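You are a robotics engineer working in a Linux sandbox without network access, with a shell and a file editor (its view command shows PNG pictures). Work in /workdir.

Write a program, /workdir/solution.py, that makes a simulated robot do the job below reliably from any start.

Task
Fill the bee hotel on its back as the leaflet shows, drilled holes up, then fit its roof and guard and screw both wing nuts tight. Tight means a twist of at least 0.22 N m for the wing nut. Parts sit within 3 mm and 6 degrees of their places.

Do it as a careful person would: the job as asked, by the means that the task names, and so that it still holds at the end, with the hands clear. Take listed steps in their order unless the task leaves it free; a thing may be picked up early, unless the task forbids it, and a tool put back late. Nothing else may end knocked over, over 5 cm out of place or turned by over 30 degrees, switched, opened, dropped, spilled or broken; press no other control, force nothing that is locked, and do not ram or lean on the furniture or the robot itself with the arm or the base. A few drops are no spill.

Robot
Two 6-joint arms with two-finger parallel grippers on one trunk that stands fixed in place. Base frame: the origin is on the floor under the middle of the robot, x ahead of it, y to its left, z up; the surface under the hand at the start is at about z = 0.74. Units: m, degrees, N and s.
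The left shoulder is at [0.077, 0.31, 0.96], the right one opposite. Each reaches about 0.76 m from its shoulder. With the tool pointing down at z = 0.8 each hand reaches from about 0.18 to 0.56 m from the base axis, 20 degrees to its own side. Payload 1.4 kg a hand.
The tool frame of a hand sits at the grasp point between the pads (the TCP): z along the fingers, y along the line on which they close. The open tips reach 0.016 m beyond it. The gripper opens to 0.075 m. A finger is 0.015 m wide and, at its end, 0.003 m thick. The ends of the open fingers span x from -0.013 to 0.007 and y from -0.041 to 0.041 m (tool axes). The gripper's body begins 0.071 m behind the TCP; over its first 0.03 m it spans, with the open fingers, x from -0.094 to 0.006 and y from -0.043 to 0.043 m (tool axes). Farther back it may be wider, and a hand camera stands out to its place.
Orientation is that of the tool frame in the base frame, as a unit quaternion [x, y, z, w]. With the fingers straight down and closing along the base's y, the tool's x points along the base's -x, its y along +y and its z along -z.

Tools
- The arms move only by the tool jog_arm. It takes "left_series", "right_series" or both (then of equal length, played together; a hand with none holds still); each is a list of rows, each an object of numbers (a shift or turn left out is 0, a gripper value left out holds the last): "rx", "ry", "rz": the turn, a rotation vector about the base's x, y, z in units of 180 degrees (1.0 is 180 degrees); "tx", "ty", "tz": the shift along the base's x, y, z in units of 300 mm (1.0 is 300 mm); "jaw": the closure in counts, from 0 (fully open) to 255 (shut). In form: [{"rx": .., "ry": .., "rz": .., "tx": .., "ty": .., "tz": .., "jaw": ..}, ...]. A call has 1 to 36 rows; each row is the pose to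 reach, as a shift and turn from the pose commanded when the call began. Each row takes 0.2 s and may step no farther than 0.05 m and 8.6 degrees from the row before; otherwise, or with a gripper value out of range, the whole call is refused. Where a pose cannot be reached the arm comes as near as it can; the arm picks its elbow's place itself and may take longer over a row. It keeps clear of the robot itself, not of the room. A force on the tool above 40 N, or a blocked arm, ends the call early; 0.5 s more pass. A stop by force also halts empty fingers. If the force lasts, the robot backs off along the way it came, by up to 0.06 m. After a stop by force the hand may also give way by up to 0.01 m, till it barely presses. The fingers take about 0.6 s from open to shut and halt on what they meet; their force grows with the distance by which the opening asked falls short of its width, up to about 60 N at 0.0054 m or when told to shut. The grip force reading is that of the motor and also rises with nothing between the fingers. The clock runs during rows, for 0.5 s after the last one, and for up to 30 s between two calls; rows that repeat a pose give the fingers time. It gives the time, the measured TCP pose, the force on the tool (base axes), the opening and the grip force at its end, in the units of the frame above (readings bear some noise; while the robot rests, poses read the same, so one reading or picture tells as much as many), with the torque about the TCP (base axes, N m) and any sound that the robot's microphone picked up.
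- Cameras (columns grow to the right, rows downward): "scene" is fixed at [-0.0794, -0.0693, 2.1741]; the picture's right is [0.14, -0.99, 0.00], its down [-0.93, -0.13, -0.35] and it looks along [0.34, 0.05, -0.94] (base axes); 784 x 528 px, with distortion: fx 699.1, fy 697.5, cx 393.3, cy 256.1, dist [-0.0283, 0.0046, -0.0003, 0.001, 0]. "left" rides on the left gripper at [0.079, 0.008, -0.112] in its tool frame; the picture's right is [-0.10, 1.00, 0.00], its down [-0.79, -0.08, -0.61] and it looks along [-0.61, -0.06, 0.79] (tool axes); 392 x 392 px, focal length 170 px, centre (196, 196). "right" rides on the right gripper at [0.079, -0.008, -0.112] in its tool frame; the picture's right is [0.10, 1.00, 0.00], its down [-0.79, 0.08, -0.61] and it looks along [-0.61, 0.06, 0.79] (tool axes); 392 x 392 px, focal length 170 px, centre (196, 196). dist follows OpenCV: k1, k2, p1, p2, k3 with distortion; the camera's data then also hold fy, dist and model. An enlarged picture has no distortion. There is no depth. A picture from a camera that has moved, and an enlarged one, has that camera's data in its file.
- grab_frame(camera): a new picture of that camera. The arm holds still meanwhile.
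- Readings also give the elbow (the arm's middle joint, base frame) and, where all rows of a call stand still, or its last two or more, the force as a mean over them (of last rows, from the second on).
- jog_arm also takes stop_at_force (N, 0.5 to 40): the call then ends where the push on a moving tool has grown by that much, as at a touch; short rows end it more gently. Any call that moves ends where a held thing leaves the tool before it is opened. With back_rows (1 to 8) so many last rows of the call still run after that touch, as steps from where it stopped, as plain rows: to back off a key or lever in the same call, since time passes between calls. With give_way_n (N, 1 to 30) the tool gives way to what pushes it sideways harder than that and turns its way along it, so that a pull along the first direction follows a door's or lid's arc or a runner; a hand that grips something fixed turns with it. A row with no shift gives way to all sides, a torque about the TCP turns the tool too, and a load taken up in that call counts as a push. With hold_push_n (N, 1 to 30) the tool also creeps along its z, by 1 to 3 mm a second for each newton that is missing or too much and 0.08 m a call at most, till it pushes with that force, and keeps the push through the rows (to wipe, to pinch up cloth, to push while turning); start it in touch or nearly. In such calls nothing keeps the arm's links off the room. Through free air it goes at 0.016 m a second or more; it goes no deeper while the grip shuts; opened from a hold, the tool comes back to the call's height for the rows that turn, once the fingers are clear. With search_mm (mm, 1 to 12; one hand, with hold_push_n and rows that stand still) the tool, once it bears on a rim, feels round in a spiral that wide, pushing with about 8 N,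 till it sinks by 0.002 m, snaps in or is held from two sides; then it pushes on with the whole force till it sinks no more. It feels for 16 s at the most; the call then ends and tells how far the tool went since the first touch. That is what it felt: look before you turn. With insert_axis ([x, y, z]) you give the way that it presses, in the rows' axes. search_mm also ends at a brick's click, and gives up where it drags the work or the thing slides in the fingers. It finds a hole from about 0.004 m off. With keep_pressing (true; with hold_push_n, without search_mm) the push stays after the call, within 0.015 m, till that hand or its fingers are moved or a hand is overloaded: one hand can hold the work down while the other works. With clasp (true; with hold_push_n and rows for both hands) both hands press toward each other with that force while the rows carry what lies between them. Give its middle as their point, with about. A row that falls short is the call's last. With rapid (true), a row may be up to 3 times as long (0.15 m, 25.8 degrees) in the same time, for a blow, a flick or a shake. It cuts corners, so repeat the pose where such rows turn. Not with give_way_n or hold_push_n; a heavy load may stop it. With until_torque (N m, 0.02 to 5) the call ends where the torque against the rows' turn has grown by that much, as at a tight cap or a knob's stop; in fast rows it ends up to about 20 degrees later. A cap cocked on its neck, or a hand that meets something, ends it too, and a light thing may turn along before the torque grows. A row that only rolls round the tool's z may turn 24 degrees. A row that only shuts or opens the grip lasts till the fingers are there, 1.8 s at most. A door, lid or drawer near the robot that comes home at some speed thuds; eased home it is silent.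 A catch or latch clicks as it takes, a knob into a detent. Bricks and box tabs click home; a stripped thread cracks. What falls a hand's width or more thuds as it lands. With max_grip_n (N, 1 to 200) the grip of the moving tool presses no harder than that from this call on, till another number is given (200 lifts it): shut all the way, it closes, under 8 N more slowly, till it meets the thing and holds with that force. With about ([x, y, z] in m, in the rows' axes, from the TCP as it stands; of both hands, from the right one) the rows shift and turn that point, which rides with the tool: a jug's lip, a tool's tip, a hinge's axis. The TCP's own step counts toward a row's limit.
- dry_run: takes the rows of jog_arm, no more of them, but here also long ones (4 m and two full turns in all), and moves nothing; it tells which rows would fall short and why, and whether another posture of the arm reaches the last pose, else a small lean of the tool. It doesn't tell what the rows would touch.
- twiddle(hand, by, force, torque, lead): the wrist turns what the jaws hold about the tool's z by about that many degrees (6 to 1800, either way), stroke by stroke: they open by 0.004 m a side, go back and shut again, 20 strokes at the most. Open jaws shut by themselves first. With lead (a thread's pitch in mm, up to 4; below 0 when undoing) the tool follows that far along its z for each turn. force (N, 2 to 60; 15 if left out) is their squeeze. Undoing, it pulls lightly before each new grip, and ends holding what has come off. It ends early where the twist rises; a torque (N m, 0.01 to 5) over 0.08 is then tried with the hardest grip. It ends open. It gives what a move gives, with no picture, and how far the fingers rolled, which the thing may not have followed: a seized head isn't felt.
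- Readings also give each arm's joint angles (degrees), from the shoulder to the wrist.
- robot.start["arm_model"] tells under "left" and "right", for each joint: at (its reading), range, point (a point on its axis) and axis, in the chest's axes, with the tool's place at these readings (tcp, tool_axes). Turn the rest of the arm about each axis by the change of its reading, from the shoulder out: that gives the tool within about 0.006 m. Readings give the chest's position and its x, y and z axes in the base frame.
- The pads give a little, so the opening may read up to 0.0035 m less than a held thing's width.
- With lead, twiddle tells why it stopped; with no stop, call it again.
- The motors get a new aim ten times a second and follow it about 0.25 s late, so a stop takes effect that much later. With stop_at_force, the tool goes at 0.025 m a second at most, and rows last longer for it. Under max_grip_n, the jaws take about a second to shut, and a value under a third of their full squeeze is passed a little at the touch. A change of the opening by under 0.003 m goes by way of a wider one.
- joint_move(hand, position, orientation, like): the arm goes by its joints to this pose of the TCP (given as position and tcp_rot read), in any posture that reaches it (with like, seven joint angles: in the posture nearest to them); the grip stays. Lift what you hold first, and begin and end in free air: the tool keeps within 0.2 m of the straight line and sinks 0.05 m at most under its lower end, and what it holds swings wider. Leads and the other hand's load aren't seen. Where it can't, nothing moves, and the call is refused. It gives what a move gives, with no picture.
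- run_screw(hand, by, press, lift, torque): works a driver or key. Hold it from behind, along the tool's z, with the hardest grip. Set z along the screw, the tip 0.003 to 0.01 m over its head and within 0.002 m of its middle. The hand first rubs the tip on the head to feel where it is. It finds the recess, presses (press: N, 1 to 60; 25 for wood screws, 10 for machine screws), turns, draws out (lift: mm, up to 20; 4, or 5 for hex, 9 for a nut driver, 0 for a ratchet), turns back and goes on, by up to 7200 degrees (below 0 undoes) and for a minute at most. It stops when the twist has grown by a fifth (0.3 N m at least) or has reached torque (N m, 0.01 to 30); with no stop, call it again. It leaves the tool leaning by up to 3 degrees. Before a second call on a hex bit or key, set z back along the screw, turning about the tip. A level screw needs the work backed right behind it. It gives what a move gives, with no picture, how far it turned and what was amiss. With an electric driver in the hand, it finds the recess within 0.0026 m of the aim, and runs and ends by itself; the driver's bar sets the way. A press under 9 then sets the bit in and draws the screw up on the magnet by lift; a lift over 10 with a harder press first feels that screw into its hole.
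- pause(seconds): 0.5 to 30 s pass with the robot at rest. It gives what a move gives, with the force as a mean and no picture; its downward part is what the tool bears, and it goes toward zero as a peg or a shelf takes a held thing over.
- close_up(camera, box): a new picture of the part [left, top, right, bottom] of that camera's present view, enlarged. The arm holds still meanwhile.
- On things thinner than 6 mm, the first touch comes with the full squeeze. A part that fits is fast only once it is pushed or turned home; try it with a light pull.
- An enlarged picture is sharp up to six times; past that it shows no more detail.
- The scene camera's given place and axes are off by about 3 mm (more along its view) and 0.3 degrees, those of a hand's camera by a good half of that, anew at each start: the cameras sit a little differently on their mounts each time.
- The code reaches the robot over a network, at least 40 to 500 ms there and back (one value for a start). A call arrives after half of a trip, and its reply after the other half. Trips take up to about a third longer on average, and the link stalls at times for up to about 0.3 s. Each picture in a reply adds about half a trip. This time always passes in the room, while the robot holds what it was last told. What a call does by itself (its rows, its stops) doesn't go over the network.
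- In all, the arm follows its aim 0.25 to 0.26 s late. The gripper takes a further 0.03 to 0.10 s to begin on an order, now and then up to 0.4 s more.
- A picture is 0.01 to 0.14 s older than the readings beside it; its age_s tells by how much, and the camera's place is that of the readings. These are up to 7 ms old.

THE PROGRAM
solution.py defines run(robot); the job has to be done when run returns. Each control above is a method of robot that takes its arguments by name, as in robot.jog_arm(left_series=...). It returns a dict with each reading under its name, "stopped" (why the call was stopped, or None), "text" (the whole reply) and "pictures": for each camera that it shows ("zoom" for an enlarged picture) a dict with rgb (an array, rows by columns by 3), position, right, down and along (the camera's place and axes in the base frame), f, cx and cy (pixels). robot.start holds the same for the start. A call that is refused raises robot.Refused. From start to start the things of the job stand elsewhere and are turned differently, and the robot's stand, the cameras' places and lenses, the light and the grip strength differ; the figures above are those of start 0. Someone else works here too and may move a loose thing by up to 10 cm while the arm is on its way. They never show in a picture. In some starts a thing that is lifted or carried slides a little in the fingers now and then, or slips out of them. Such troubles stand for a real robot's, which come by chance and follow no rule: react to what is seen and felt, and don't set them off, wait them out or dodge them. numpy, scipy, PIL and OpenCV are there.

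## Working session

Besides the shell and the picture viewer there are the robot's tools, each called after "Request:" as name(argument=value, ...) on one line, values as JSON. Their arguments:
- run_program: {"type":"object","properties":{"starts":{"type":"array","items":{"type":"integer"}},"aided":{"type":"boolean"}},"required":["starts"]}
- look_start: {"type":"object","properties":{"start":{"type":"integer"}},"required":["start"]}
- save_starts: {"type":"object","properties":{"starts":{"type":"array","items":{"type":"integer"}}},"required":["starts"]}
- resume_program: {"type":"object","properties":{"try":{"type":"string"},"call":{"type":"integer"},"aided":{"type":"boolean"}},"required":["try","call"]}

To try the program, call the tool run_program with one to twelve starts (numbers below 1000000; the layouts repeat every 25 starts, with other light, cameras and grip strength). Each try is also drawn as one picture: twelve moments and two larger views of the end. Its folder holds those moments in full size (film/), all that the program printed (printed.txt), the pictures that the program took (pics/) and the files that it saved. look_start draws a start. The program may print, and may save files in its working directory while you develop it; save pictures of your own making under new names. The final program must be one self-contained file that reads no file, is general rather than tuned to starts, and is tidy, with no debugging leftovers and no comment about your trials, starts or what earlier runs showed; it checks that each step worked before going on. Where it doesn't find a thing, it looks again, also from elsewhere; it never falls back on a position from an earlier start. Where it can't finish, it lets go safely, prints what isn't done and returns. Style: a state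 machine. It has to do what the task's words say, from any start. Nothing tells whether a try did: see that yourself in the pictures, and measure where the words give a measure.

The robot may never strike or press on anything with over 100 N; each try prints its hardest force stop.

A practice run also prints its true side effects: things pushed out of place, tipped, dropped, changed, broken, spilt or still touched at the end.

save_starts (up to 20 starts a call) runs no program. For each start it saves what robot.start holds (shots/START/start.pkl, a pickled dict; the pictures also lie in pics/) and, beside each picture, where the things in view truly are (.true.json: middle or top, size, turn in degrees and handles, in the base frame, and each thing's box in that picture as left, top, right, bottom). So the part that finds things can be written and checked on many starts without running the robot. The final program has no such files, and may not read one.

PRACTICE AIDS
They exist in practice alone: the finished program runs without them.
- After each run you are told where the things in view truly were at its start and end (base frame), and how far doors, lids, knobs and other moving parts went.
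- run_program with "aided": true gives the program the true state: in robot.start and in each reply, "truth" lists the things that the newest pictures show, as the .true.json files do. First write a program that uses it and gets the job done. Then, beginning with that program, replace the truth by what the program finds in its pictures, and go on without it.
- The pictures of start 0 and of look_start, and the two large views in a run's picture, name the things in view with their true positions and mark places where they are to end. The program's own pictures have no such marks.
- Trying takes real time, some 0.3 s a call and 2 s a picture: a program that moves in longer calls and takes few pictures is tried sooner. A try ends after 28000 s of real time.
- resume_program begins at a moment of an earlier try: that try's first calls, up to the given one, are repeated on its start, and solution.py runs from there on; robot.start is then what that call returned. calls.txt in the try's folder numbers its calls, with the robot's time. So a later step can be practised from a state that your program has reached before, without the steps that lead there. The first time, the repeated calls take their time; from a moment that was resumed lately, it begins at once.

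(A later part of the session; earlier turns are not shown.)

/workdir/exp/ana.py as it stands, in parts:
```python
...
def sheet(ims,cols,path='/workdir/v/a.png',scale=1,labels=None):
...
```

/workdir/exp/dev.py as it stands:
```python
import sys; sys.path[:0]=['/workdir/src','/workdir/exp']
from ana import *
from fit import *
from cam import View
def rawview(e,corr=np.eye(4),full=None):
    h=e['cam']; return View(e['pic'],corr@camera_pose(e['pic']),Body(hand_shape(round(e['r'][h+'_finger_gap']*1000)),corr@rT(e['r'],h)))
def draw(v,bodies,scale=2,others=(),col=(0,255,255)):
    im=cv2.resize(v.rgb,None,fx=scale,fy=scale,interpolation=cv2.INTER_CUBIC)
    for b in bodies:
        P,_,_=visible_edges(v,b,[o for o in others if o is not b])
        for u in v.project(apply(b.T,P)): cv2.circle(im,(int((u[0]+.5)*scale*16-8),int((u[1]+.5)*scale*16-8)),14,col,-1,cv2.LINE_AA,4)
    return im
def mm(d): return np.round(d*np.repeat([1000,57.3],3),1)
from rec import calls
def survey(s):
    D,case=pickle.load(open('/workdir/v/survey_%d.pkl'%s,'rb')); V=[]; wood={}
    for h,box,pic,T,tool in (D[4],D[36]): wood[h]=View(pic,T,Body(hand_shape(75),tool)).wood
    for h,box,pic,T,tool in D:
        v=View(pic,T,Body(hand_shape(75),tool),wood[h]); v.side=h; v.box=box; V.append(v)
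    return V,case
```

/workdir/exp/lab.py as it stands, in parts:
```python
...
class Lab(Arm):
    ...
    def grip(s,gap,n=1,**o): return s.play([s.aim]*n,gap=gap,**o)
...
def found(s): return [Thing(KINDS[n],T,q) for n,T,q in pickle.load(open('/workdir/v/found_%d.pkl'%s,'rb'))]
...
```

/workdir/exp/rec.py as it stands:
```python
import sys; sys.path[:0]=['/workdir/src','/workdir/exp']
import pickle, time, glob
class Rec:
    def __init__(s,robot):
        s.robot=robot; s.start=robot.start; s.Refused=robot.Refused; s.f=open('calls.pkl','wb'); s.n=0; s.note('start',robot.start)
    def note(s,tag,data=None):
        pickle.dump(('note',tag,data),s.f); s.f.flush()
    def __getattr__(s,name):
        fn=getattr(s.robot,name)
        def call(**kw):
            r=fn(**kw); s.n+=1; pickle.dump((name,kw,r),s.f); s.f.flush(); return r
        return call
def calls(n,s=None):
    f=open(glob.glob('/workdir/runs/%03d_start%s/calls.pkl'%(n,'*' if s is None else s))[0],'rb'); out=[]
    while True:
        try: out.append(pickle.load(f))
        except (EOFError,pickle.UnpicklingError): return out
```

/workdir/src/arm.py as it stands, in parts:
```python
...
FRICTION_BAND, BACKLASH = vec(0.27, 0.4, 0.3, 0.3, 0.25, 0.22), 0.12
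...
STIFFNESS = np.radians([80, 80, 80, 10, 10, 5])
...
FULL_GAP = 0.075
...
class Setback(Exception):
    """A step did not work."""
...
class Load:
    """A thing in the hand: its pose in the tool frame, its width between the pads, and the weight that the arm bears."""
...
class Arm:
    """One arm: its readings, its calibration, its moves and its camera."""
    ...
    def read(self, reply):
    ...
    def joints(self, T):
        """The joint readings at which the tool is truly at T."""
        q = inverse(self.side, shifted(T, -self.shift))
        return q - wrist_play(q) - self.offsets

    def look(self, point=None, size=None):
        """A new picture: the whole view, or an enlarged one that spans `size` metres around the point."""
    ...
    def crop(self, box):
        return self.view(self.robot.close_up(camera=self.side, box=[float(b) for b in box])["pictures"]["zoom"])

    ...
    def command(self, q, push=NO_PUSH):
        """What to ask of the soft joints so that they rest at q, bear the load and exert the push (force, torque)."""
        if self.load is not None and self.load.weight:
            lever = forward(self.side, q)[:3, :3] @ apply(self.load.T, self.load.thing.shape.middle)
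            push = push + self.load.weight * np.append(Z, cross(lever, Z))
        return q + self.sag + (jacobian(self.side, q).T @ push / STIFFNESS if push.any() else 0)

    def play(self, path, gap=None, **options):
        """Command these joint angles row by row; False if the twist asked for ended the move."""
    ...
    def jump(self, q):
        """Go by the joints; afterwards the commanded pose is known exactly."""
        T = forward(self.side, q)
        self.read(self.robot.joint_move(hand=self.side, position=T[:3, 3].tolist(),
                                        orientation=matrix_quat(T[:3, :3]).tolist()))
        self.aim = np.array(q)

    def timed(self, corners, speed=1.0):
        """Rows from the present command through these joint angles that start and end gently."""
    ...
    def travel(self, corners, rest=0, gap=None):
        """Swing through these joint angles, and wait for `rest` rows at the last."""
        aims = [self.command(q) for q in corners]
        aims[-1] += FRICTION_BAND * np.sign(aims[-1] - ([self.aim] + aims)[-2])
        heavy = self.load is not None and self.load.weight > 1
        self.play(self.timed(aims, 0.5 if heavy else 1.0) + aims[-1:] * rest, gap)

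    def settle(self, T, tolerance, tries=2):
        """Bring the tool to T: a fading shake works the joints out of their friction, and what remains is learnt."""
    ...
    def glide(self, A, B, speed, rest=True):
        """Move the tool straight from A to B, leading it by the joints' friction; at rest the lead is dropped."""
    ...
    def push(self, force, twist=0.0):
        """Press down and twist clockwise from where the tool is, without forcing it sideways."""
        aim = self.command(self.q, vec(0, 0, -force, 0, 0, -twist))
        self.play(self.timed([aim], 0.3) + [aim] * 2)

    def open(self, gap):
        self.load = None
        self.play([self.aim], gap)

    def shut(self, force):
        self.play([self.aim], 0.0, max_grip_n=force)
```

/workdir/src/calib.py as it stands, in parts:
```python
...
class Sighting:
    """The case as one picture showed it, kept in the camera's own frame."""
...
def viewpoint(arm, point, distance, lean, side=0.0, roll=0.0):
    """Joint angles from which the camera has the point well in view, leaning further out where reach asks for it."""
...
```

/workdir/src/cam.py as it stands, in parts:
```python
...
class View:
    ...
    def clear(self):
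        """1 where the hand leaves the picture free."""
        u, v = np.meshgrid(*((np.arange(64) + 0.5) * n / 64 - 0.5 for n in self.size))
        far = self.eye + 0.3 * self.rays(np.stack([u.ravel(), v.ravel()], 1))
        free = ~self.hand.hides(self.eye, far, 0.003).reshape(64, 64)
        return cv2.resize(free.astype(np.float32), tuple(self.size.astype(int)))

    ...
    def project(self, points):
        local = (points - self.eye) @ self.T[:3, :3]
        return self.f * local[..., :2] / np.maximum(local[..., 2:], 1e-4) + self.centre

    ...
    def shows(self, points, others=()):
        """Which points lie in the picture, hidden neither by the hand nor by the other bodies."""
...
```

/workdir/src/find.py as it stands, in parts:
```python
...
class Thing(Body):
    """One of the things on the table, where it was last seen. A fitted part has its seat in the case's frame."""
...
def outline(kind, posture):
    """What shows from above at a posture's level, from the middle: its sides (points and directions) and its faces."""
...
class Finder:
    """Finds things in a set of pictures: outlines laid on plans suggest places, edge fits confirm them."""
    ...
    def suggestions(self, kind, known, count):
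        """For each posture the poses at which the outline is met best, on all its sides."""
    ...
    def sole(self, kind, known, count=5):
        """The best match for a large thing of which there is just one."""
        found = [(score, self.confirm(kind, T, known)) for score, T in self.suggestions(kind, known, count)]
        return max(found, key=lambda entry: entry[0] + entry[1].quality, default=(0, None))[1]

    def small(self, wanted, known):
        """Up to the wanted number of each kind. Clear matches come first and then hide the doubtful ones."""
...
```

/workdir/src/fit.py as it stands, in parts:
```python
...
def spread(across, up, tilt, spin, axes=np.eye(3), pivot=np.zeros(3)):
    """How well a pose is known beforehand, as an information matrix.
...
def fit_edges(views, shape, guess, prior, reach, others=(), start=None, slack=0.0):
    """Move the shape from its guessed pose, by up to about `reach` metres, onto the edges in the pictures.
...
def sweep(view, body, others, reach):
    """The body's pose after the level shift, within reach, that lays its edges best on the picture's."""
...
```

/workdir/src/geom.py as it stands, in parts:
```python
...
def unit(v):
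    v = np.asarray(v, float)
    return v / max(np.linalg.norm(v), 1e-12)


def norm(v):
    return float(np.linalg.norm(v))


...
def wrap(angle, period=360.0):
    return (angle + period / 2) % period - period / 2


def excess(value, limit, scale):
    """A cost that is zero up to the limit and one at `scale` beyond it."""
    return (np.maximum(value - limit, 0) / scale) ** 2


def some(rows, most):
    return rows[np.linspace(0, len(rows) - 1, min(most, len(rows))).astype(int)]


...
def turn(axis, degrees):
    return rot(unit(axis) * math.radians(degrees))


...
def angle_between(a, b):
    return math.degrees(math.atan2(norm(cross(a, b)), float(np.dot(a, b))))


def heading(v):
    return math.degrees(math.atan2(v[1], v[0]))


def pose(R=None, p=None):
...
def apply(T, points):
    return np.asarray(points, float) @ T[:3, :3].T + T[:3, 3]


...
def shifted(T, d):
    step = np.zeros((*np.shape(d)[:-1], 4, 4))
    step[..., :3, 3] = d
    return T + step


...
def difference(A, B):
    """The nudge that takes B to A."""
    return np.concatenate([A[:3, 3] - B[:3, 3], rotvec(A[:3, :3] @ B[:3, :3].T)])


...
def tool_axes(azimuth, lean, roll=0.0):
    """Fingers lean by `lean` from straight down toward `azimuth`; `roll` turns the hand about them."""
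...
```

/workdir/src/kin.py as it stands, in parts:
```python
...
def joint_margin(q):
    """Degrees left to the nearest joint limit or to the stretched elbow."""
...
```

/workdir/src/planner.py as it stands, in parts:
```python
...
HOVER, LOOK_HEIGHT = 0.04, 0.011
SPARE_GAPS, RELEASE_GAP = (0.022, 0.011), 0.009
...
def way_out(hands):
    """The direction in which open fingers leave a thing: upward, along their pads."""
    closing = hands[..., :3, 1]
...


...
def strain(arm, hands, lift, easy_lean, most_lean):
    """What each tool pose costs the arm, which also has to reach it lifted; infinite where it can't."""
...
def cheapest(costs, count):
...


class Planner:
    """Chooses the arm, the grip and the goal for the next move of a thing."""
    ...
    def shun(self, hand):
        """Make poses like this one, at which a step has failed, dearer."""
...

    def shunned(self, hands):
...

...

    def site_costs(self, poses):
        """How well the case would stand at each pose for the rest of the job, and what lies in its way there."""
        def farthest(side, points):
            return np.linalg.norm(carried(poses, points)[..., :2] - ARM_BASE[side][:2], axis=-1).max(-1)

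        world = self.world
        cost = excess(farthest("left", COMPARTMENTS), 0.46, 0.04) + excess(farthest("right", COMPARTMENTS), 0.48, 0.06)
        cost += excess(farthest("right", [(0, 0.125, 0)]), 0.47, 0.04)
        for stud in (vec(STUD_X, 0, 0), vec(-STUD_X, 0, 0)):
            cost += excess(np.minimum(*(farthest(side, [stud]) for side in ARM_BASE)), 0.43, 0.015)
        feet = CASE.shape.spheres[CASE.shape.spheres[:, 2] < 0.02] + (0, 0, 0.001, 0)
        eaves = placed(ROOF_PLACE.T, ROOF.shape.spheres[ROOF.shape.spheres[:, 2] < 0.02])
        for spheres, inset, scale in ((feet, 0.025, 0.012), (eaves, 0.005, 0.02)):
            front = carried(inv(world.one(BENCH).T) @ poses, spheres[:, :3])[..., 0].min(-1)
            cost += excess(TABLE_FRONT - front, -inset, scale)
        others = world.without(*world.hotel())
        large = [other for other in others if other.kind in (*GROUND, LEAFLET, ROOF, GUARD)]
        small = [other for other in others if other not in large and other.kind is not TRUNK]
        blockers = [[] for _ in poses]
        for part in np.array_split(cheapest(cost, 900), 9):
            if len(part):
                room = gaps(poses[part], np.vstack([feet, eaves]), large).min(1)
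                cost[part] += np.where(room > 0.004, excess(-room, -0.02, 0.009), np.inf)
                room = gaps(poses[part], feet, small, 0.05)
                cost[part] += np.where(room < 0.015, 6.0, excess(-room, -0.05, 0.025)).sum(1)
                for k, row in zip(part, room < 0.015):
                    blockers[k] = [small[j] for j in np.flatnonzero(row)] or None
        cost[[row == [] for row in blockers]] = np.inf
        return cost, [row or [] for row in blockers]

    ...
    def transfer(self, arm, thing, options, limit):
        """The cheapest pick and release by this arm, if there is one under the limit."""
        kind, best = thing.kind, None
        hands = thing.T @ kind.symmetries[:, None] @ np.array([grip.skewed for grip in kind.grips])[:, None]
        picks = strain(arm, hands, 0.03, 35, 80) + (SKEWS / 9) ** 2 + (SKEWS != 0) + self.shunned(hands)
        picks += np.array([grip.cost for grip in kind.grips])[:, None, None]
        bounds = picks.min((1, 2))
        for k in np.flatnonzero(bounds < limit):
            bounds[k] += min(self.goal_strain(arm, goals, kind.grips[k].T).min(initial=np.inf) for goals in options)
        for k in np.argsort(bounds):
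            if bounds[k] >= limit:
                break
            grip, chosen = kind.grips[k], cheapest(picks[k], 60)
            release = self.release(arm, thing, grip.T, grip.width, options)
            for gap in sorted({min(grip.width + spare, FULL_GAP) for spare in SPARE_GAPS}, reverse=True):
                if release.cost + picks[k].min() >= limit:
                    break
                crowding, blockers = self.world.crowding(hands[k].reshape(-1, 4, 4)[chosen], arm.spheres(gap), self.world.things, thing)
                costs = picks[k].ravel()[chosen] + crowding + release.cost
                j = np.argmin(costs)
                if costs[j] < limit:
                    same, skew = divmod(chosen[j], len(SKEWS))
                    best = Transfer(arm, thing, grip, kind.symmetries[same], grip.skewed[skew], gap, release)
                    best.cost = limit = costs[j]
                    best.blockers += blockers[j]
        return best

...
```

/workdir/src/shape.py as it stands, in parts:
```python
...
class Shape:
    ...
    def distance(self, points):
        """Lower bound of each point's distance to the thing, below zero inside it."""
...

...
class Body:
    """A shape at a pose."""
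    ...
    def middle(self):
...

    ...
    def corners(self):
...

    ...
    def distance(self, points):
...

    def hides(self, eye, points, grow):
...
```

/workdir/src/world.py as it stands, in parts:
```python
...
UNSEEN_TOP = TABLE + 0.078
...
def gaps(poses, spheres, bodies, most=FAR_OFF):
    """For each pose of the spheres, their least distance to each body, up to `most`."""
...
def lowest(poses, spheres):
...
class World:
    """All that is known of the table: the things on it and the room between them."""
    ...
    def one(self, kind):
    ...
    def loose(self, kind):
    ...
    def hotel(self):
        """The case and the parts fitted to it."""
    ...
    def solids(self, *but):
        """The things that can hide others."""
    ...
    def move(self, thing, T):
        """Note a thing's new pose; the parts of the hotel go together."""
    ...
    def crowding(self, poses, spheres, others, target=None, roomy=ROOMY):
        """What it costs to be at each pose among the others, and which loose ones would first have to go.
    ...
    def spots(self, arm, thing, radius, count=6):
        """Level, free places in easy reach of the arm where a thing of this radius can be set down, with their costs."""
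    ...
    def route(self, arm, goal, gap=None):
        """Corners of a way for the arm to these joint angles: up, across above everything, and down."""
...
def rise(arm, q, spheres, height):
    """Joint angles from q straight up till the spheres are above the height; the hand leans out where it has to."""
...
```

```bash
cd /workdir; export OMP_NUM_THREADS=1; python - <<'E'
import re
s=open('src/planner.py').read()
s=s.replace('''        cost[[row == [] for row in blockers]] = np.inf
''','''                cost[part] += self.roof_costs(poses[part])
        cost[[row == [] for row in blockers]] = np.inf
''')
s=s.replace('''    def site_costs(self, poses):''','''    def pick_costs(self, arm, thing):
        """The tool poses for each grip, symmetry and skew, and what each costs before looking at the room."""
        kind = thing.kind
        hands = thing.T @ kind.symmetries[:, None] @ np.array([grip.skewed for grip in kind.grips])[:, None]
        costs = strain(arm, hands, 0.03, 35, 80) + (SKEWS / 9) ** 2 + (SKEWS != 0) + self.shunned(hands)
        return hands, costs + np.array([grip.cost for grip in kind.grips])[:, None, None]

    def roof_costs(self, poses):
        """For each pose of the case, the strain of bringing the roof there; it is too large to be set down on the way."""
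        best = np.full(len(poses), 30.0 * len(self.world.loose(ROOF)))
        for roof in self.world.loose(ROOF):
            for arm in self.arms:
                picks = self.pick_costs(arm, roof)[1].min((1, 2))
                usable = cheapest(picks, 60)
                hands = poses[:, None] @ ROOF_PLACE.T @ np.array([grip.T for grip in ROOF.grips])[usable]
                costs = picks[usable] + strain(arm, hands, ROOF_PLACE.entry + LOOK_HEIGHT + 0.015, 15, 30)
                best = np.minimum(best, costs.min(1, initial=np.inf))
        return best

    def site_costs(self, poses):''')
s=s.replace('''        hands = thing.T @ kind.symmetries[:, None] @ np.array([grip.skewed for grip in kind.grips])[:, None]
        picks = strain(arm, hands, 0.03, 35, 80) + (SKEWS / 9) ** 2 + (SKEWS != 0) + self.shunned(hands)
        picks += np.array([grip.cost for grip in kind.grips])[:, None, None]
        bounds''','''        hands, picks = self.pick_costs(arm, thing)
        bounds''')
open('src/planner.py','w').write(s)
E
time python exp/t22.py 0 26 52 78 4 30 56 7 33 59 10 36 > v/p1.txt 2>&1; grep -v "bamboo\|nesting" v/p1.txt | cut -c1-150
```

```text
== 0
   here 72.4 best 16.7
   here 72.4 best 10.7
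   r case          r0.51 lean  0 skew  0 gap 38 -> spot(0.36,-0.08,y-180 t0) lean  0 dz  0 cost 12.7(11.8) [] 0.2s
   l birch log     r0.67 lean 45 skew  0 gap 72 -> spot(0.36,0.48,y30 t0) lean 45 dz  0 cost 13.0(10.7) [] 0.2s
   NONE wing nut 0
== 26
   here 39.0 best 6.4
   l case          r0.48 lean  0 skew  0 gap 38 -> spot(0.37,0.06,y-120 t0) lean  0 dz  0 cost  7.3( 6.4) [] 0.2s
   l birch log     r0.61 lean 20 skew 14 gap 72 -> place lean 15 dz 19 cost  8.3( 2.6) [] 0.3s
== 52
   here 49.2 best 16.8
   here 49.2 best 10.8
   r case          r0.54 lean 10 skew  0 gap 38 -> spot(0.41,0.06,y-120 t0) lean 10 dz  0 cost 11.5(11.0) [] 0.2s
   l drilled block r0.61 lean 33 skew 14 gap 51 -> place lean 30 dz 19 cost 10.2( 5.2) [] 0.1s
   NONE wing nut 0
== 78
   here 70.1 best 18.1
   here 68.9 best 12.1
   here 68.9 best 7.2
   r case          r0.51 lean  0 skew  0 gap 38 -> spot(0.36,0.02,y-90 t0) lean  0 dz  0 cost  7.7( 7.2) [] 0.2s
== 4
   here 66.6 best 7.1
   l case          r0.43 lean  0 skew  0 gap 38 -> spot(0.36,0.01,y-90 t0) lean  0 dz  0 cost  7.6( 7.1) [] 0.2s
   NONE wing nut 2
   NONE wing nut 2
== 30
   here 34.8 best 9.4
   l case          r0.46 lean 10 skew  0 gap 38 -> spot(0.39,0.00,y90 t0) lean 10 dz  0 cost 10.9( 9.9) [] 0.3s
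   l drilled block r0.42 lean 25 skew  7 gap 73 -> spot(0.46,0.32,y-60 t0) lean 65 dz  8 cost 19.1(13.4) [] 0.2s
   NONE wing nut 0
== 56
   here 56.9 best 22.1
   here 56.9 best 16.6
   here 56.1 best 10.6
   r case          r0.48 lean  0 skew  0 gap 38 -> spot(0.39,-0.03,y120 t0) lean  0 dz  0 cost 11.5(11.0) [] 0.2s
   l drilled block r0.60 lean 19 skew 21 gap 51 -> place lean  5 dz 19 cost 10.7( 1.5) [] 0.1s
   NONE birch log 1
== 7
   here 7.5 best 6.7
   r case          r0.42 lean  0 skew  0 gap 38 -> spot(0.36,-0.03,y-90 t0) lean  0 dz  0 cost  7.2( 6.8) [] 0.2s
   NONE wing nut 1
== 33
   here 112.9 best 31.9
   here 112.2 best 25.9
   here 111.2 best 19.9
   l case          r0.49 lean 10 skew  0 gap 38 -> spot(0.43,0.06,y90 t0) lean 10 dz  0 cost 22.0(21.3) [] 0.3s
   l long divider  r0.60 lean 21 skew 21 gap 30 -> place lean  0 dz  0 cost  8.4( 0.1) [] 0.0s
   l birch log     r0.69 lean 55 skew  0 gap 72 -> spot(0.44,0.24,y-15 t0) lean 55 dz  8 cost 14.0(11.5) [] 0.2s
   r roof          r0.60 lean 23 skew 21 gap 31 -> place lean 10 dz -0 cost  9.4( 0.4) [] 0.0s
== 59
   here 69.6 best 17.2
   r case          r0.46 lean  0 skew  0 gap 38 -> spot(0.39,-0.07,y-60 t0) lean  0 dz  0 cost 18.4(18.0) [] 0.2s
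   l drilled block r0.67 lean 50 skew  0 gap 51 -> spot(0.36,0.48,y-60 t0) lean 50 dz  0 cost 13.1(11.0) [] 0.1s
   NONE wing nut 0
== 10
   here 22.3 best 16.5
   l case          r0.48 lean  0 skew  0 gap 38 -> spot(0.41,-0.01,y61 t0) lean  0 dz  0 cost 17.5(16.5) [] 0.3s
   l drilled block r0.53 lean 15 skew 28 gap 73 -> spot(0.37,0.51,y-29 t90) lean 15 dz 14 cost 38.6(22.8) [] 0.2s
   l drilled block r0.34 lean 45 skew  0 gap 73 -> spot(0.33,0.53,y120 t0) lean 45 dz  0 cost 13.8(10.8) [] 0.2s
   r roof          r0.55 lean 17 skew 14 gap 31 -> place lean 10 dz -0 cost  9.1( 0.5) [] 0.0s
   r wing nut      r0.23 lean  4 skew  0 gap 57 -> spot(0.38,-0.56,y-129 t107) lean  8 dz 10 cost 31.4(24.6) [] 0.2s
   r wing nut      r0.40 lean 47 skew  0 gap 57 -> spot(0.36,-0.51,y165 t22) lean 38 dz  3 cost 18.3(11.8) [] 0.1s
== 36
   here inf best 6.7
   r case          r0.41 lean  0 skew  0 gap 38 -> spot(0.39,-0.04,y120 t0) lean  0 dz  0 cost  7.6( 7.2) [] 0.2s
   l birch log     r0.61 lean 34 skew  0 gap 72 -> spot(0.36,0.48,y30 t0) lean 45 dz  0 cost 11.7(10.7) [] 0.4s
real	2m59.556s
user	2m53.975s
sys	0m4.037s
```

```bash
cd /workdir; export OMP_NUM_THREADS=1; cat > exp/t25.py <<'E'
from lab import *
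ims=[];lab=[]
for s in [0,26,52,78,4,30,56,7,33,59,10,36]:
    V,_=survey(s); V=[v for v in V if v.box]; W=found(s)
    for th in W:
        if th.kind in (BLOCK,LOG):
            lying=abs(th.T[2,2])<.5
            if not lying and (s not in (0,4,33,59,36) ): continue
            for z,n in ((LENGTH,1),(0,-1)):
                c=apply(th.T,vec(0,0,z)); nn=n*th.T[:3,2]
                g=np.stack([*np.meshgrid(np.linspace(-.028,.028,96),np.linspace(-.028,.028,96)),np.full((96,96),z)],-1); P=apply(th.T,g.reshape(-1,3))
                vs=[(unit(v.eye-c)@nn/norm(v.eye-c),v) for v in V if v.shows(P[::97],[t for t in W if t is not th and t.kind not in GROUND]).mean()>.8 and unit(v.eye-c)@nn>.2]
                for w,v in sorted(vs,key=lambda e:-e[0])[:1+lying]:
                    ims.append(cv2.remap(v.rgb,v.project(P).reshape(96,96,2).astype(np.float32),None,cv2.INTER_LINEAR)); lab.append('%d %s%.0f'%(s,'L' if lying else '',angle_between(v.eye-c,nn)))
sheet(ims,9,labels=lab)
E
python exp/t25.py
```

```text
(no output)
```

View /workdir/v/a.png

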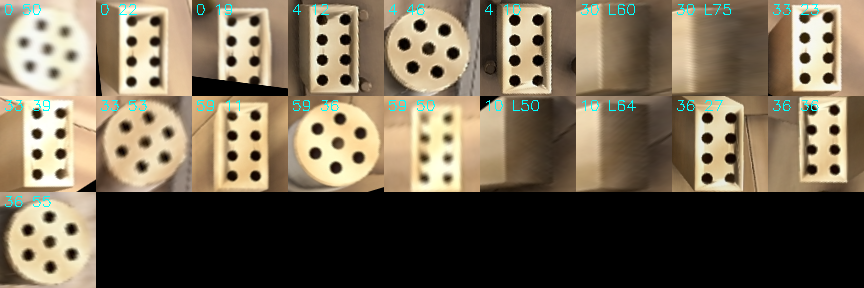

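```bash
cd /workdir
cat > src/scout.py <<'E'
from calib import *
from planner import *

PARK, STILL = (0.22, 60, 0, 1.12), 6
CASE_STATIONS = [(0.32, -35, 5, 1.08), (0.38, -25, 20, 1.12), (0.3, -50, 12, 1.12)]
CALIBRATION_VIEWS = [(0.27, 15, -25, -60), (0.3, 35, -20, 45), (0.26, 10, 0, 0), (0.32, 40, 0, 0), (0.3, 35, 20, -45),
                     (0.27, 15, 25, 60)]
SURVEY_STATIONS = ([(0.17, azimuth, 12, 1.09) for azimuth in (30, -15, -60)]
                   + [(0.33, azimuth, 10, 1.07) for azimuth in (-50, -20, 10, 35)]
                   + [(0.45, azimuth, 25, 1.05) for azimuth in (15, -10, -35)])
TILES = [(0, 0, 196, 196), (98, 0, 294, 196), (196, 0, 392, 196)]
SIGHTS = np.array([Z] + [turn(Z, way) @ turn(Y, slant) @ Z for slant in (18, 35, 50) for way in range(0, 360, 30)])
PLAUSIBLE = 0.5


class Crew:
    """The two arms, of which one works while the other is parked."""

    def __init__(self, robot, world):
        self.world, self.arms, self.active = world, [Arm(robot, side) for side in ARM_BASE], None

    def nearest(self, point):
        return min(self.arms, key=lambda arm: norm(point - ARM_BASE[arm.side]) - 0.05 * (arm is self.active))

    def go(self, arm, q, rest=0, gap=None):
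        if self.active is not arm:
            self.park()
        self.active = arm
        arm.travel(self.world.route(arm, q, gap), rest, gap)

    def park(self):
        if self.active is not None:
            self.go(self.active, self.active.station(*PARK))
        self.active = None


def viewpoints(world, arm, body, distance, count, axis=None):
    """Joint angles from which the camera sees the body well, each from another side; the first looks along the axis."""
    azimuth = heading(body.middle - ARM_BASE[arm.side])
    turns = np.array([turn(turn(Z, azimuth) @ X, side) @ tool_axes(azimuth, lean, roll)
                      for lean in range(0, 61, 10) for side in (-25, 0, 25) for roll in (-50, 0, 50)])
    right, down, along = np.moveaxis(-SIGHTS @ turns @ arm.camera[:3, :3], -1, 0)
    which, sight = np.nonzero((np.abs(right) < 0.45 * along) & (np.abs(down + 0.58 * along) < 0.22 * along))
    which, sight, further = np.tile(which, 4), np.tile(sight, 4), np.repeat([0, 0.04, 0.09, 0.16], len(which))
    eyes = body.middle + SIGHTS[sight] * (distance + further)[:, None]
    hands = shifted(np.array([pose(R) for R in turns])[which], eyes - turns[which] @ arm.camera[:3, 3])
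    q, others, probes = arm.joints(hands), world.solids(body), apply(body.T, some(body.shape.points, 24))
    hidden = np.array([np.any([other.hides(body.middle + distance * way, probes, 0) for other in others
                               if norm(other.middle - body.middle) < other.shape.radius + 0.1] or [probes[:, 0] < 0], 0).mean()
                       for way in SIGHTS])
    cost = 14 * further + 5 * hidden[sight] + excess(-joint_margin(q), -10, 6) + np.abs(q - arm.q).max(1) / 90
    cost[(joint_margin(q) < 3) | (lowest(hands, arm.spheres()) < UNSEEN_TOP + 0.012)] = np.inf
    usable = np.flatnonzero(np.isfinite(cost))
    if len(usable):
        cost[usable[gaps(hands[usable], arm.spheres()[::3], world.things).min(1) < 0.025]] = np.inf
    chosen, wish = [], 0 if axis is None else 12 * (1 - np.abs(SIGHTS[sight] @ axis))
    while len(chosen) < count and np.isfinite(cost).any():
        best = np.argmin(cost + (0 if chosen else wish))
        chosen.append(q[best])
        cost += 40 * (SIGHTS[sight] @ SIGHTS[sight[best]] - math.cos(math.radians(36))).clip(0)
    return chosen


def case_in(view):
    """The empty case, wherever the picture shows it in the middle of the table."""
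    prior, fits = spread(0.02, 0.012, 3, 5), [Fit(CASE.shape, np.eye(4))]
    for _, T in Finder([view], vec(0.15, -0.35), vec(0.8, 0.35), 0.003).suggestions(CASE, [], 3):
        for quarter in range(4):
            guess = T @ pose(turn(Z, 90 * quarter))
            rough = fit_edges([view], CASE.shape, guess, prior, 0.008)
            fits.append(fit_edges([view], CASE.shape, guess, prior, 0.004, start=rough.T))
    best = max(fits, key=lambda fit: fit.quality)
    return fit_edges([view], CASE.shape, best.T, spread(0.02, 0.02, 5, 5), 0.002)


def shows_holes(view, thing, height):
    """Whether the thing's end face at this height has small dark spots."""
    x, y = np.meshgrid(*[np.arange(-0.025, 0.025, 0.001)] * 2)
    pixels = view.project(apply(thing.T, np.stack([x, y, 0 * x + height], -1))).astype(np.float32)
    face = cv2.remap(view.rgb.mean(2).astype(np.float32), pixels, None, cv2.INTER_LINEAR) + 3
    inside = thing.shape.distance(np.stack([x.ravel(), y.ravel(), np.full(x.size, LENGTH / 2)], 1)) < -0.003
    return (face < 0.7 * cv2.morphologyEx(face, cv2.MORPH_CLOSE, np.ones((11, 11)))).ravel()[inside].mean() > 0.04


class Scout:
    """Takes the pictures and keeps the world up to date with them."""

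    def __init__(self, crew):
        self.crew, self.world, self.surveys = crew, crew.world, 0

    def sightings(self, arm):
        for station in CASE_STATIONS:
            self.crew.go(arm, arm.station(*station), STILL)
            first = case_in(arm.look())
            if first.quality > PLAUSIBLE:
                break
        else:
            raise Setback("the case is not in sight")
        found = []
        for q in (viewpoint(arm, first.middle, *aspect) for aspect in CALIBRATION_VIEWS):
            if q is not None:
                self.crew.go(arm, q, STILL)
                view = arm.look(first.middle, 0.3)
                fit = case_in(view)
                if fit.quality > 0.6:
                    found.append(Sighting(arm, view, fit))
        return found

    def calibrate(self):
        """Learn both arms' errors from pictures of the case."""
        found = [sighting for arm in self.crew.arms for sighting in self.sightings(arm)]
        found = max(([s for s in found if s.case[:3, 0] @ one.case[:3, 0] > 0.97] for one in found), key=len, default=[])
        case, misfits = calibrate(found) if found else (None, [])
        if any(sum(s.arm is arm and misfit < 2.5 for s, misfit in zip(found, misfits)) < 4 for arm in self.crew.arms):
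            raise Setback("the pictures of the case disagree")
        self.world.things.append(Thing(CASE, case))

    def survey(self, wanted):
        """Look over the whole table, each time from other places, and find the fixtures and the loose things anew."""
        world, views = self.world, []
        change = vec(0.02, 7, 0, -0.015) * (0, 1, -1)[self.surveys % 3]
        self.surveys += 1
        for arm in sorted(self.crew.arms, key=lambda arm: arm is not self.crew.active):
            for station in SURVEY_STATIONS:
                self.crew.go(arm, arm.station(*(station + change)), STILL, FULL_GAP)
                views += [arm.crop(tile) for tile in TILES]
        finder = Finder(views)
        world.things = [thing for thing in world.things if thing.kind in FIXED] + world.hotel()
        self.find_hotel(finder)
        for kind in (BENCH, LEAFLET, BOARD):
            if world.one(kind) is None:
                found = finder.sole(kind, world.known())
                if found is None or found.quality < 0.25:
                    raise Setback(f"the {kind.name} is not in sight")
                world.things.append(found)
        self.add(finder, wanted)

    def add(self, finder, wanted):
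        """Add what the pictures show of the things that are still missing."""
        world = self.world
        for kind in (GUARD, ROOF):
            found = finder.sole(kind, world.known(), 8) if world.missing(wanted)[kind] else None
            if found is not None and found.quality > 0.4:
                world.things.append(found)
        world.things += finder.small({kind: count for kind, count in world.missing(wanted).items() if kind not in (GUARD, ROOF)},
                                     world.known())

    def pictures(self, arm, body, count, size, axis=None):
        views = []
        for q in viewpoints(self.world, arm, body, 0.165 + 0.4 * size, count, axis):
            self.crew.go(arm, q, STILL)
            views.append(arm.look(body.middle, size))
        return Finder(views, body.middle[:2] - size / 2, body.middle[:2] + size / 2)

    def search(self, body, wanted):
        """Look for the missing things around the place where one was last."""
        self.add(self.pictures(self.crew.nearest(body.middle), body, 4, 2 * body.shape.radius + 0.25), wanted)

    def inspect(self, arm, thing):
        """Look closely at a loose thing, and at which end is drilled; False if it isn't there."""
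        axis = thing.T[:3, 2].copy()
        finder = self.pictures(arm, thing, 2, 2 * thing.shape.radius + 0.05, axis if abs(axis[2]) < 0.5 else None)
        found = finder.again(thing, self.world.known(thing))
        if found.quality < PLAUSIBLE:
            return False
        thing.T = found.T
        if thing.kind in DRILLED:
            facing = [unit(view.eye - thing.middle) @ thing.T[:3, 2] for view in finder.views]
            k = np.argmax(np.abs(facing))
            if abs(facing[k]) < 0.35:
                raise Setback(f"no end of the {thing.kind.name} was in view")
            if shows_holes(finder.views[k], thing, LENGTH * (facing[k] > 0)) != (facing[k] > 0):
                thing.T = thing.T @ END_OVER_END
        return True

    def find_hotel(self, finder):
        landmark = self.world.landmark()
        found = finder.again(landmark, self.world.known(*self.world.hotel()), self.world.hotel())
        if found.quality > 0.4:
            self.world.move(landmark, found.T)
        return found.quality > 0.4

    def search_hotel(self, arm):
        if not self.find_hotel(self.pictures(arm, self.world.landmark(), 3, 0.45)):
            raise Setback("the case is not in sight")

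    def glance(self, arm, thing):
        """Correct a loose thing's pose from where the hand is; False if it isn't there."""
        view, others = arm.look(thing.middle, 2 * thing.shape.radius + 0.03), self.world.solids(thing)
        prior = spread(0.005, 0.0012, 0.8, 4, pivot=thing.middle - thing.T[:3, 3])
        fit = fit_edges([view], thing.shape, thing.T, prior, 0.002, others, sweep(view, thing, others, 0.008))
        if fit.quality > PLAUSIBLE:
            self.world.move(thing, fit.T)
        return fit.quality > PLAUSIBLE

    def see_hotel(self, arm):
        """Correct the hotel's pose from where the hand is; False if it isn't there."""
        landmark = self.world.landmark()
        view, others = arm.look(landmark.middle, 0.25), self.world.solids(landmark) + arm.held()
        guess = Body(landmark.shape, pose(turn(Z, heading(landmark.T[:, 0])), (*landmark.T[:2, 3], landmark.support)))
        prior, start = spread(0.008, 0.003, 0.6, 2), sweep(view, guess, others, 0.012)
        for reach in (0.004, 0.002):
            fit = fit_edges([view], guess.shape, guess.T, prior, reach, others, start)
            start = fit.T
        if fit.quality > PLAUSIBLE:
            self.world.move(landmark, fit.T)
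        return fit.quality > PLAUSIBLE

    def see_load(self, arm):
        """Measure how the load lies in the fingers. It is taken to have slid only if that fits clearly better."""
        load, body = arm.load, arm.held()[0]
        view, others = arm.look(body.middle, 2.3 * body.shape.radius + 0.01), self.world.solids()
        pivot = -arm.T[:3, :3] @ load.gripped[:3, 3]

        def fitted(hold, give):
            prior = spread((0.001 * give, 0.0008), 0.001 * give, (0.6, 0.7 * give), 0.6, arm.T[:3, :3], pivot)
            fit = fit_edges([view], body.shape, arm.T @ hold, prior, 0.001 + 0.001 * give, others)
            return fit_edges([view], body.shape, arm.T @ hold, prior, 0.0015, others, fit.T)

        down = arm.T[:3, :3].T @ -Z * (1, 0, 1)
        still = fitted(load.gripped, 1)
        slid = max((fitted(pose(turn(Y, tilt), depth * down) @ load.gripped, 3) for depth in (0, 0.005, 0.01)
                    for tilt in (0, -7, 7)), key=lambda fit: fit.quality)
        best = slid if slid.quality > max(still.quality + 0.07, PLAUSIBLE) else still
        load.T = inv(arm.T) @ best.T
        if best is slid:
            load.gripped = load.T
        return best.quality

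    def see_part(self, arm, part, heights, spins=(0,)):
        """The best match for a fitted part at or above its seat."""
        view, others = arm.look(part.middle, 2.3 * part.shape.radius + 0.02), self.world.solids(part)
        prior = spread(0.001, 0.003, 1.5, 1 if len(spins) == 1 else 8)
        fits = [fit_edges([view], part.shape, shifted(part.T, height * Z) @ pose(turn(Z, spin)), prior, 0.002, others)
                for height in heights for spin in spins]
        return max(fits, key=lambda fit: fit.quality - 4 * abs(fit.middle[2] - part.middle[2]))
E
cat > src/handle.py <<'E'
from scout import *

SHAKE_ROOM, STEP, PAST, BLOCKED = 0.012, 0.016, 0.004, 0.0055
LIGHT_GRIP = 5
NUT_GRIP, NUT_GAP, PITCH = 0.019, 0.046, 0.001
SEAT_TWIST, FINAL_TWIST, TIGHT = 0.15, 0.7, 0.42


class Handler:
    """The moves by which things are picked up, fitted, set down and screwed."""

    def __init__(self, crew, scout):
        self.crew, self.world, self.scout = crew, crew.world, scout

    def hover(self, arm, T, thing, gap):
        """A pose above the grip at T from which the open fingers can slide onto the thing."""
        spheres = arm.spheres(gap)
        lift = thing.corners[:, 2].max() + SHAKE_ROOM - lowest(T, spheres[spheres[:, 2] > 0])
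        ways = [(share, (1 - share) * way_out(T) - share * T[:3, 2]) for share in (0, 0.4, 0.8)]
        options = [(share + 60 * abs(more), shifted(T, way / way[2] * (lift + more)))
                   for share, way in ways for more in (0, 0.01, 0.02, -0.008)]
        poses = np.array([hand for _, hand in options])
        costs = self.world.crowding(poses, spheres, self.world.things, thing)[0] + [cost for cost, _ in options]
        costs[joint_margin(arm.joints(poses)) < 1.5] = np.inf
        if not np.isfinite(costs).any():
            raise Setback(f"the {thing.kind.name} can't be approached")
        return poses[np.argmin(costs)]

    def approach(self, transfer):
        """Bring the open fingers around the thing; False if it is no longer there."""
        arm, thing = transfer.arm, transfer.thing
        for _ in range(3):
            planned = transfer.T
            above = self.hover(arm, planned, thing, transfer.gap)
            if norm(difference(above, arm.T)) > 0.05 or arm is not self.crew.active or abs(arm.gap - transfer.gap) > 0.002:
                self.crew.go(arm, arm.joints(above), gap=transfer.gap)
            arm.settle(above, 0.003)
            if not self.scout.glance(arm, thing):
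                return False
            if norm((transfer.T - planned)[:3, 3]) < 0.004:
                break
        arm.glide(transfer.T @ inv(planned) @ above, transfer.T, 0.045)
        return True

    def grasp(self, transfer):
        """Shut the fingers and lift the thing clear of its pegs. A skewed pinch is light until the thing is free to turn."""
        arm, thing, grip = transfer.arm, transfer.thing, transfer.grip
        skewed = not np.allclose(transfer.hand, grip.T)
        arm.shut(LIGHT_GRIP if skewed else thing.kind.squeeze)
        if not -0.0045 < arm.gap - grip.width < (0.016 if skewed else 0.003):
            raise Setback(f"the fingers missed the {thing.kind.name}")
        miss = difference(inv(arm.T) @ thing.T @ transfer.frame, inv(transfer.hand))
        spin = turn(Y, math.degrees(miss[4]))
        point = apply(inv(arm.T) @ thing.T @ transfer.frame, transfer.hand[:3, 3]) * (1, 0, 1)
        hold = pose(spin, point) @ inv(grip.T)
        arm.take(Load(thing, hold @ inv(transfer.frame) if thing.kind is CASE else hold, grip.width))
        self.world.take(thing)
        arm.glide(arm.T, shifted(arm.T, 0.028 * Z), 0.03 if skewed else 0.05, rest=False)
        if skewed:
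            arm.shut(thing.kind.squeeze)

    def let_go(self, arm, gap, lift):
        """Hand the weight over, open without springing aside, and draw the fingers off. Gives the load's pose."""
        arm.load.weight = 0.0
        arm.push(0)
        T = arm.held()[0].T
        arm.open(gap)
        arm.glide(arm.T, shifted(arm.T, lift * way_out(arm.T)), 0.05, rest=False)
        return T

    def lower(self, arm, line, top, goal):
        """Lower the load along a line of tool poses, shaking it in where it sticks; False if it stays stuck."""
        def height():
            return goal + (arm.T - line(goal))[2, 3]

        marks = np.linspace(top, goal - PAST, math.ceil((top - goal + PAST) / STEP) + 1)
        for upper, lower in zip(marks, marks[1:]):
            arm.glide(line(upper), line(lower), 0.025, rest=False)
            allowed = max(lower + BLOCKED, goal + 0.0025)
            for size in (0.5, 0.9):
                if height() > allowed:
                    arm.wiggle(line(min(lower, height() - 0.008)), size)
            if height() > allowed:
                arm.push(0)
                arm.glide(arm.T, line(top), 0.03, rest=False)
                return False
        return True

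    def insert(self, arm, release):
        """Steer the load over its place by sight and lower it; False if it or the case has moved and a new plan is due."""
        place, load, case = release.place, arm.load, self.world.one(CASE)
        top, goal = place.entry + LOOK_HEIGHT, release.height(case)
        seat = shifted(inv(case.T) @ release.T, -goal * Z)

        def line(height):
            return case.T @ shifted(seat, height * Z) @ inv(load.T)

        planned = line(top)
        high = max(height for height in top + vec(0, 0.01, 0.02) if height == top or joint_margin(arm.joints(line(height))) > 2)
        self.crew.go(arm, arm.joints(line(high)), STILL)
        foot = load.thing.shape.corners[load.thing.shape.corners[:, 2] < 0.005]
        for attempt in range(5):
            if not self.scout.see_hotel(arm):
                self.scout.search_hotel(arm)
                return False
            self.scout.see_load(arm)
            change = difference(line(top), planned)
            if norm(change[:3]) > 0.015 or norm(change[3:]) > 0.07:
                return False
            error = np.linalg.norm((apply(arm.T @ load.T, foot) - apply(case.T @ seat, foot))[:, :2], axis=1).max()
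            if attempt and error < place.play * (0.3 + 0.2 * attempt) or attempt == 4:
                break
            arm.settle(line(top), 0.01, 1)
        if not self.lower(arm, line, top, goal):
            raise Setback(f"the {place.kind.name} did not go in")
        load.thing.seat = seat
        self.let_go(arm, release.gap, min(0.045, top - goal + 0.02))
        self.world.put(load.thing, case.T @ seat)
        return True

    def set_down(self, arm, release):
        """Set the load down on the table; False if it has moved in the fingers and a new plan is due."""
        load, planned = arm.load, release.T @ inv(arm.load.T)
        self.crew.go(arm, arm.joints(shifted(planned, (HOVER - 0.005) * Z)))
        arm.settle(shifted(planned, (HOVER - 0.01) * Z), 0.004)
        self.scout.see_load(arm)
        goal = release.T @ inv(load.T)
        if norm(difference(goal, planned)[3:]) > 0.12 or joint_margin(arm.joints(goal)) < 1:
            return False
        arm.glide(shifted(goal, (HOVER - 0.01) * Z), shifted(goal, -PAST * Z), 0.025)
        T = self.let_go(arm, release.gap, HOVER - 0.005)
        self.world.put(load.thing, shifted(release.T, (T - release.T)[:3, 3] * (1, 1, 0)))
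        return True

    def tighten(self, arm):
        """Press the hotel down and twist with the wrist; True once the nut holds against it, False if it turns on."""
        clockwise = MIRROR[arm.side]
        arm.shut(60)
        arm.push(8)
        for count in range(25):
            arm.push(15, FINAL_TWIST)
            twist = clockwise * (arm.aim - arm.sag - arm.q)[5] * STIFFNESS[5]
            if twist > TIGHT or clockwise * arm.q[5] > 100 or count > 5 and twist < SEAT_TWIST:
                break
        arm.push(8)
        arm.push(0)
        return twist > TIGHT

    def screw(self, nut):
        """Run a nut down its stud by half turns, then tighten it; False if it isn't on the stud."""
        arm = min(self.crew.arms, key=lambda arm: norm((nut.middle - ARM_BASE[arm.side])[:2]))

        def hand(roll, height):
            return pose(tool_axes(heading(nut.middle - ARM_BASE[arm.side]), 0, -roll), nut.T[:3, 3] + (NUT_GRIP + height) * Z)

        def rolled(start, end, height, step):
            line = arm.joints(np.array([hand(roll, height) for roll in np.linspace(start, end, int(abs(end - start) / step + 1.99))]))
            return line[1:] + arm.sag + FRICTION_BAND * np.clip(np.diff(line, axis=0) / 0.2, -1, 1)

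        self.crew.go(arm, arm.joints(hand(0, 0.036)), STILL, NUT_GAP)
        if not self.scout.see_hotel(arm):
            self.scout.search_hotel(arm)
            raise Setback("the case has been moved")
        seen = self.scout.see_part(arm, nut, (0.001, 0.005), range(0, 180, 15))
        if seen.quality < 0.42:
            return False
        height = float(np.clip((seen.T - nut.T)[2, 3], 0, 0.006))
        roll = wrap(heading(nut.middle - ARM_BASE[arm.side]) - heading(seen.T[:, 0]) + 12, 180) - 12
        arm.settle(hand(roll, 0.036), 0.002)
        self.scout.see_hotel(arm)
        arm.glide(hand(roll, 0.036), hand(roll, height), 0.04)
        for _ in range(22):
            arm.shut(NUT.squeeze)
            if abs(arm.gap - 0.0135) > 0.003:
                raise Setback("the fingers missed the wing nut")
            end = 90
            if not arm.play(rolled(roll, end, height - 0.003, 7.5), until_torque=SEAT_TWIST):
                if self.tighten(arm):
                    arm.open(0.03)
                    arm.glide(arm.T, shifted(arm.T, 0.035 * Z), 0.05, rest=False)
                    return True
                end = wrap(heading(nut.middle - ARM_BASE[arm.side]) - heading(-arm.T[:, 0]))
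            height, roll = max(height - PITCH * (end - roll) / 360, 0), end - 180 if end > 75 else end
            arm.open(NUT_GAP)
            if roll != end:
                arm.play(rolled(end, roll, height + 0.001, 20), rapid=True)
                arm.play([arm.aim] * 2)
        raise Setback("the wing nut does not get tight")
E
cat > src/job.py <<'E'
from handle import *
import collections
import enum

MOST_SETBACKS, MOST_SURVEYS, MOST_MOVES = 12, 4, 16


class State(enum.Enum):
    CALIBRATE = enum.auto()
    SURVEY = enum.auto()
    CHOOSE = enum.auto()
    INSPECT = enum.auto()
    PICK = enum.auto()
    CARRY = enum.auto()
    VERIFY = enum.auto()
    SCREW = enum.auto()
    SEARCH = enum.auto()
    RECOVER = enum.auto()
    FINISH = enum.auto()
    END = enum.auto()


class Job:
    """The state machine. Each state is a method of its name that does one step and gives the next state."""

    def __init__(self, robot):
        self.robot, self.world = robot, World()
        self.crew = Crew(robot, self.world)
        self.scout = Scout(self.crew)
        self.handler = Handler(self.crew, self.scout)
        self.planner = Planner(self.world, self.crew.arms)
        self.places, self.tries = list(PLACES), collections.Counter()
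        self.state, self.resume = State.CALIBRATE, None
        self.thing = self.transfer = self.release = self.lost = None
        self.site = None

    def run(self):
        while self.state is not State.END:
            try:
                self.state = getattr(self, self.state.name.lower())()
            except (Setback, self.robot.Refused) as trouble:
                self.state = self.setback(trouble)

    def spent(self, what, most):
        """Count one more try of this sort for the part that is due; True once there were too many."""
        self.tries[what] += 1
        return self.tries[what] > most

    def setback(self, trouble):
        print(f"{self.state.name.lower()}: {trouble}")
        if self.state is State.FINISH:
            return State.END
        if self.state is not State.RECOVER:
            self.resume = self.state
        arm = self.crew.active
        if isinstance(trouble, Slip):
            self.lose(arm.held()[0])
            arm.load = None
        elif self.state is State.PICK:
            self.planner.shun(self.transfer.T)
        elif self.state is State.CARRY and self.release is not None:
            self.planner.shun(self.release.T @ inv(arm.load.T) if arm.load else arm.T)
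        return State.FINISH if self.spent("setbacks", MOST_SETBACKS) else State.RECOVER

    def lose(self, body):
        """The thing in work is not where it was taken to be; `body` is where it was last."""
        self.lost = Body(body.shape, shifted(body.T, (TABLE + 0.02 - body.middle[2]) * Z))
        if self.thing.kind is CASE:
            self.world.put(self.thing, levelled(body.T, TABLE))
        else:
            self.world.take(self.thing)
            self.thing.seat = None
        return State.SEARCH

    def wanted(self):
        return collections.Counter(place.kind for place in self.places)

    def advance(self):
        self.places.pop(0)
        self.tries.clear()
        return State.CHOOSE if self.places else State.FINISH

    def calibrate(self):
        for arm in self.crew.arms:
            arm.jump(arm.station(*PARK))
        self.crew.active = None
        self.scout.calibrate()
        return State.SURVEY

    def survey(self):
        if self.spent("surveys", MOST_SURVEYS):
            return State.FINISH
        self.scout.survey(self.wanted())
        return State.CHOOSE

    def search(self):
        if self.thing.kind is CASE:
            self.scout.search_hotel(self.crew.nearest(self.lost.middle))
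        else:
            self.scout.search(self.lost, self.wanted())
        self.lost = None
        return State.SURVEY if self.world.missing(self.wanted())[self.thing.kind] else State.CHOOSE

    def plan(self, things):
        """The next transfer toward the part that is due: of the case, of that part, or of something in the way."""
        self.site = self.planner.better_site(self.site)
        if self.site is not None:
            transfer = self.planner.best([self.world.one(CASE)], sites=self.site)
        if self.site is None or transfer is None:
            transfer = self.planner.best(things or self.world.loose(self.places[0].kind), self.places[0])
        for _ in range(3):
            if transfer is not None and transfer.blockers:
                transfer = self.planner.best(transfer.blockers[:1])
        return transfer if transfer is not None and not transfer.blockers else None

    def choose(self):
        if self.spent("moves", MOST_MOVES):
            return State.FINISH
        large = [kind for kind in (ROOF, GUARD) if self.world.missing(self.wanted())[kind]]
        self.transfer = None if large else self.plan(None)
        if self.transfer is None:
            return State.SURVEY
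        self.thing = self.transfer.thing
        return State.INSPECT

    def inspect(self):
        if self.thing.kind is CASE:
            self.scout.search_hotel(self.transfer.arm)
        elif not self.scout.inspect(self.transfer.arm, self.thing):
            return self.lose(self.thing)
        self.transfer = self.plan([self.thing] if self.thing.kind is self.places[0].kind else None)
        return State.PICK if self.transfer is not None and self.transfer.thing is self.thing else State.CHOOSE

    def pick(self):
        if not self.handler.approach(self.transfer):
            self.planner.shun(self.transfer.T)
            return State.CHOOSE
        self.handler.grasp(self.transfer)
        return State.CARRY

    def carry(self):
        arm, self.release = self.crew.active, None
        if self.spent("carries", 2 * MOST_MOVES):
            return State.FINISH
        place = self.places[0] if self.thing.kind is self.places[0].kind and self.site is None else None
        options = self.planner.options(arm, self.thing, place, self.site)
        release = self.planner.release(arm, self.thing, inv(arm.load.T), arm.load.width, options, True)
        if release.T is None:
            raise Setback(f"there is no place for the {self.thing.kind.name}")
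        self.release = release
        if release.place is None:
            return State.CHOOSE if self.handler.set_down(arm, release) else State.CARRY
        return State.VERIFY if self.handler.insert(arm, release) else State.CARRY

    def verify(self):
        arm, part = self.crew.active, self.thing
        if part.kind is NUT:
            return State.SCREW
        arm.play([arm.aim] * 3)
        self.scout.see_hotel(arm)
        seen = self.scout.see_part(arm, part, (0, 0.005, 0.01, 0.015, 0.02, 0.026))
        if seen.quality > PLAUSIBLE and seen.middle[2] - part.middle[2] > 0.003:
            part.T, part.seat = seen.T, None
            raise Setback(f"the {part.kind.name} is not right down")
        return self.advance()

    def screw(self):
        return self.advance() if self.handler.screw(self.thing) else self.lose(self.thing)

    def recover(self):
        """Free the hand and draw it up, then take up the work again."""
        arm = self.crew.active
        if arm is not None:
            if arm.load is None:
                arm.open(min(arm.gap + RELEASE_GAP, FULL_GAP))
            up = rise(arm, arm.q, arm.outline(), UNSEEN_TOP + 0.02)
            arm.play(arm.timed([arm.command(q) for q in up], 0.25))
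            if arm.load is not None:
                return State.CARRY
        if self.lost is not None:
            return State.SEARCH
        return self.resume if self.resume in (State.CALIBRATE, State.SURVEY, State.SCREW) else State.CHOOSE

    def finish(self):
        """Report what is left to do, put down what is still in the hand, and clear the table of the arms."""
        left = ", ".join(f"{count} x {kind.name}" for kind, count in self.wanted().items())
        print(f"Not done: {left}." if left else "The bee hotel is filled, and its roof, guard and nuts are on.")
        arm = self.crew.active
        if arm is not None and arm.load is not None:
            thing = arm.load.thing
            options = self.planner.options(arm, thing, None, self.site)
            release = self.planner.release(arm, thing, inv(arm.load.T), arm.load.width, options, True)
            if release.T is None or not self.handler.set_down(arm, release):
                arm.glide(arm.T, shifted(arm.T, (TABLE - arm.held()[0].corners[:, 2].min()) * Z), 0.03)
                self.handler.let_go(arm, min(arm.gap + RELEASE_GAP, FULL_GAP), HOVER)
        elif arm is not None:
            arm.open(min(arm.gap + RELEASE_GAP, FULL_GAP))
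        self.crew.park()
        return State.END


def run(robot):
    Job(robot).run()
E
```

```text
(no output)
```

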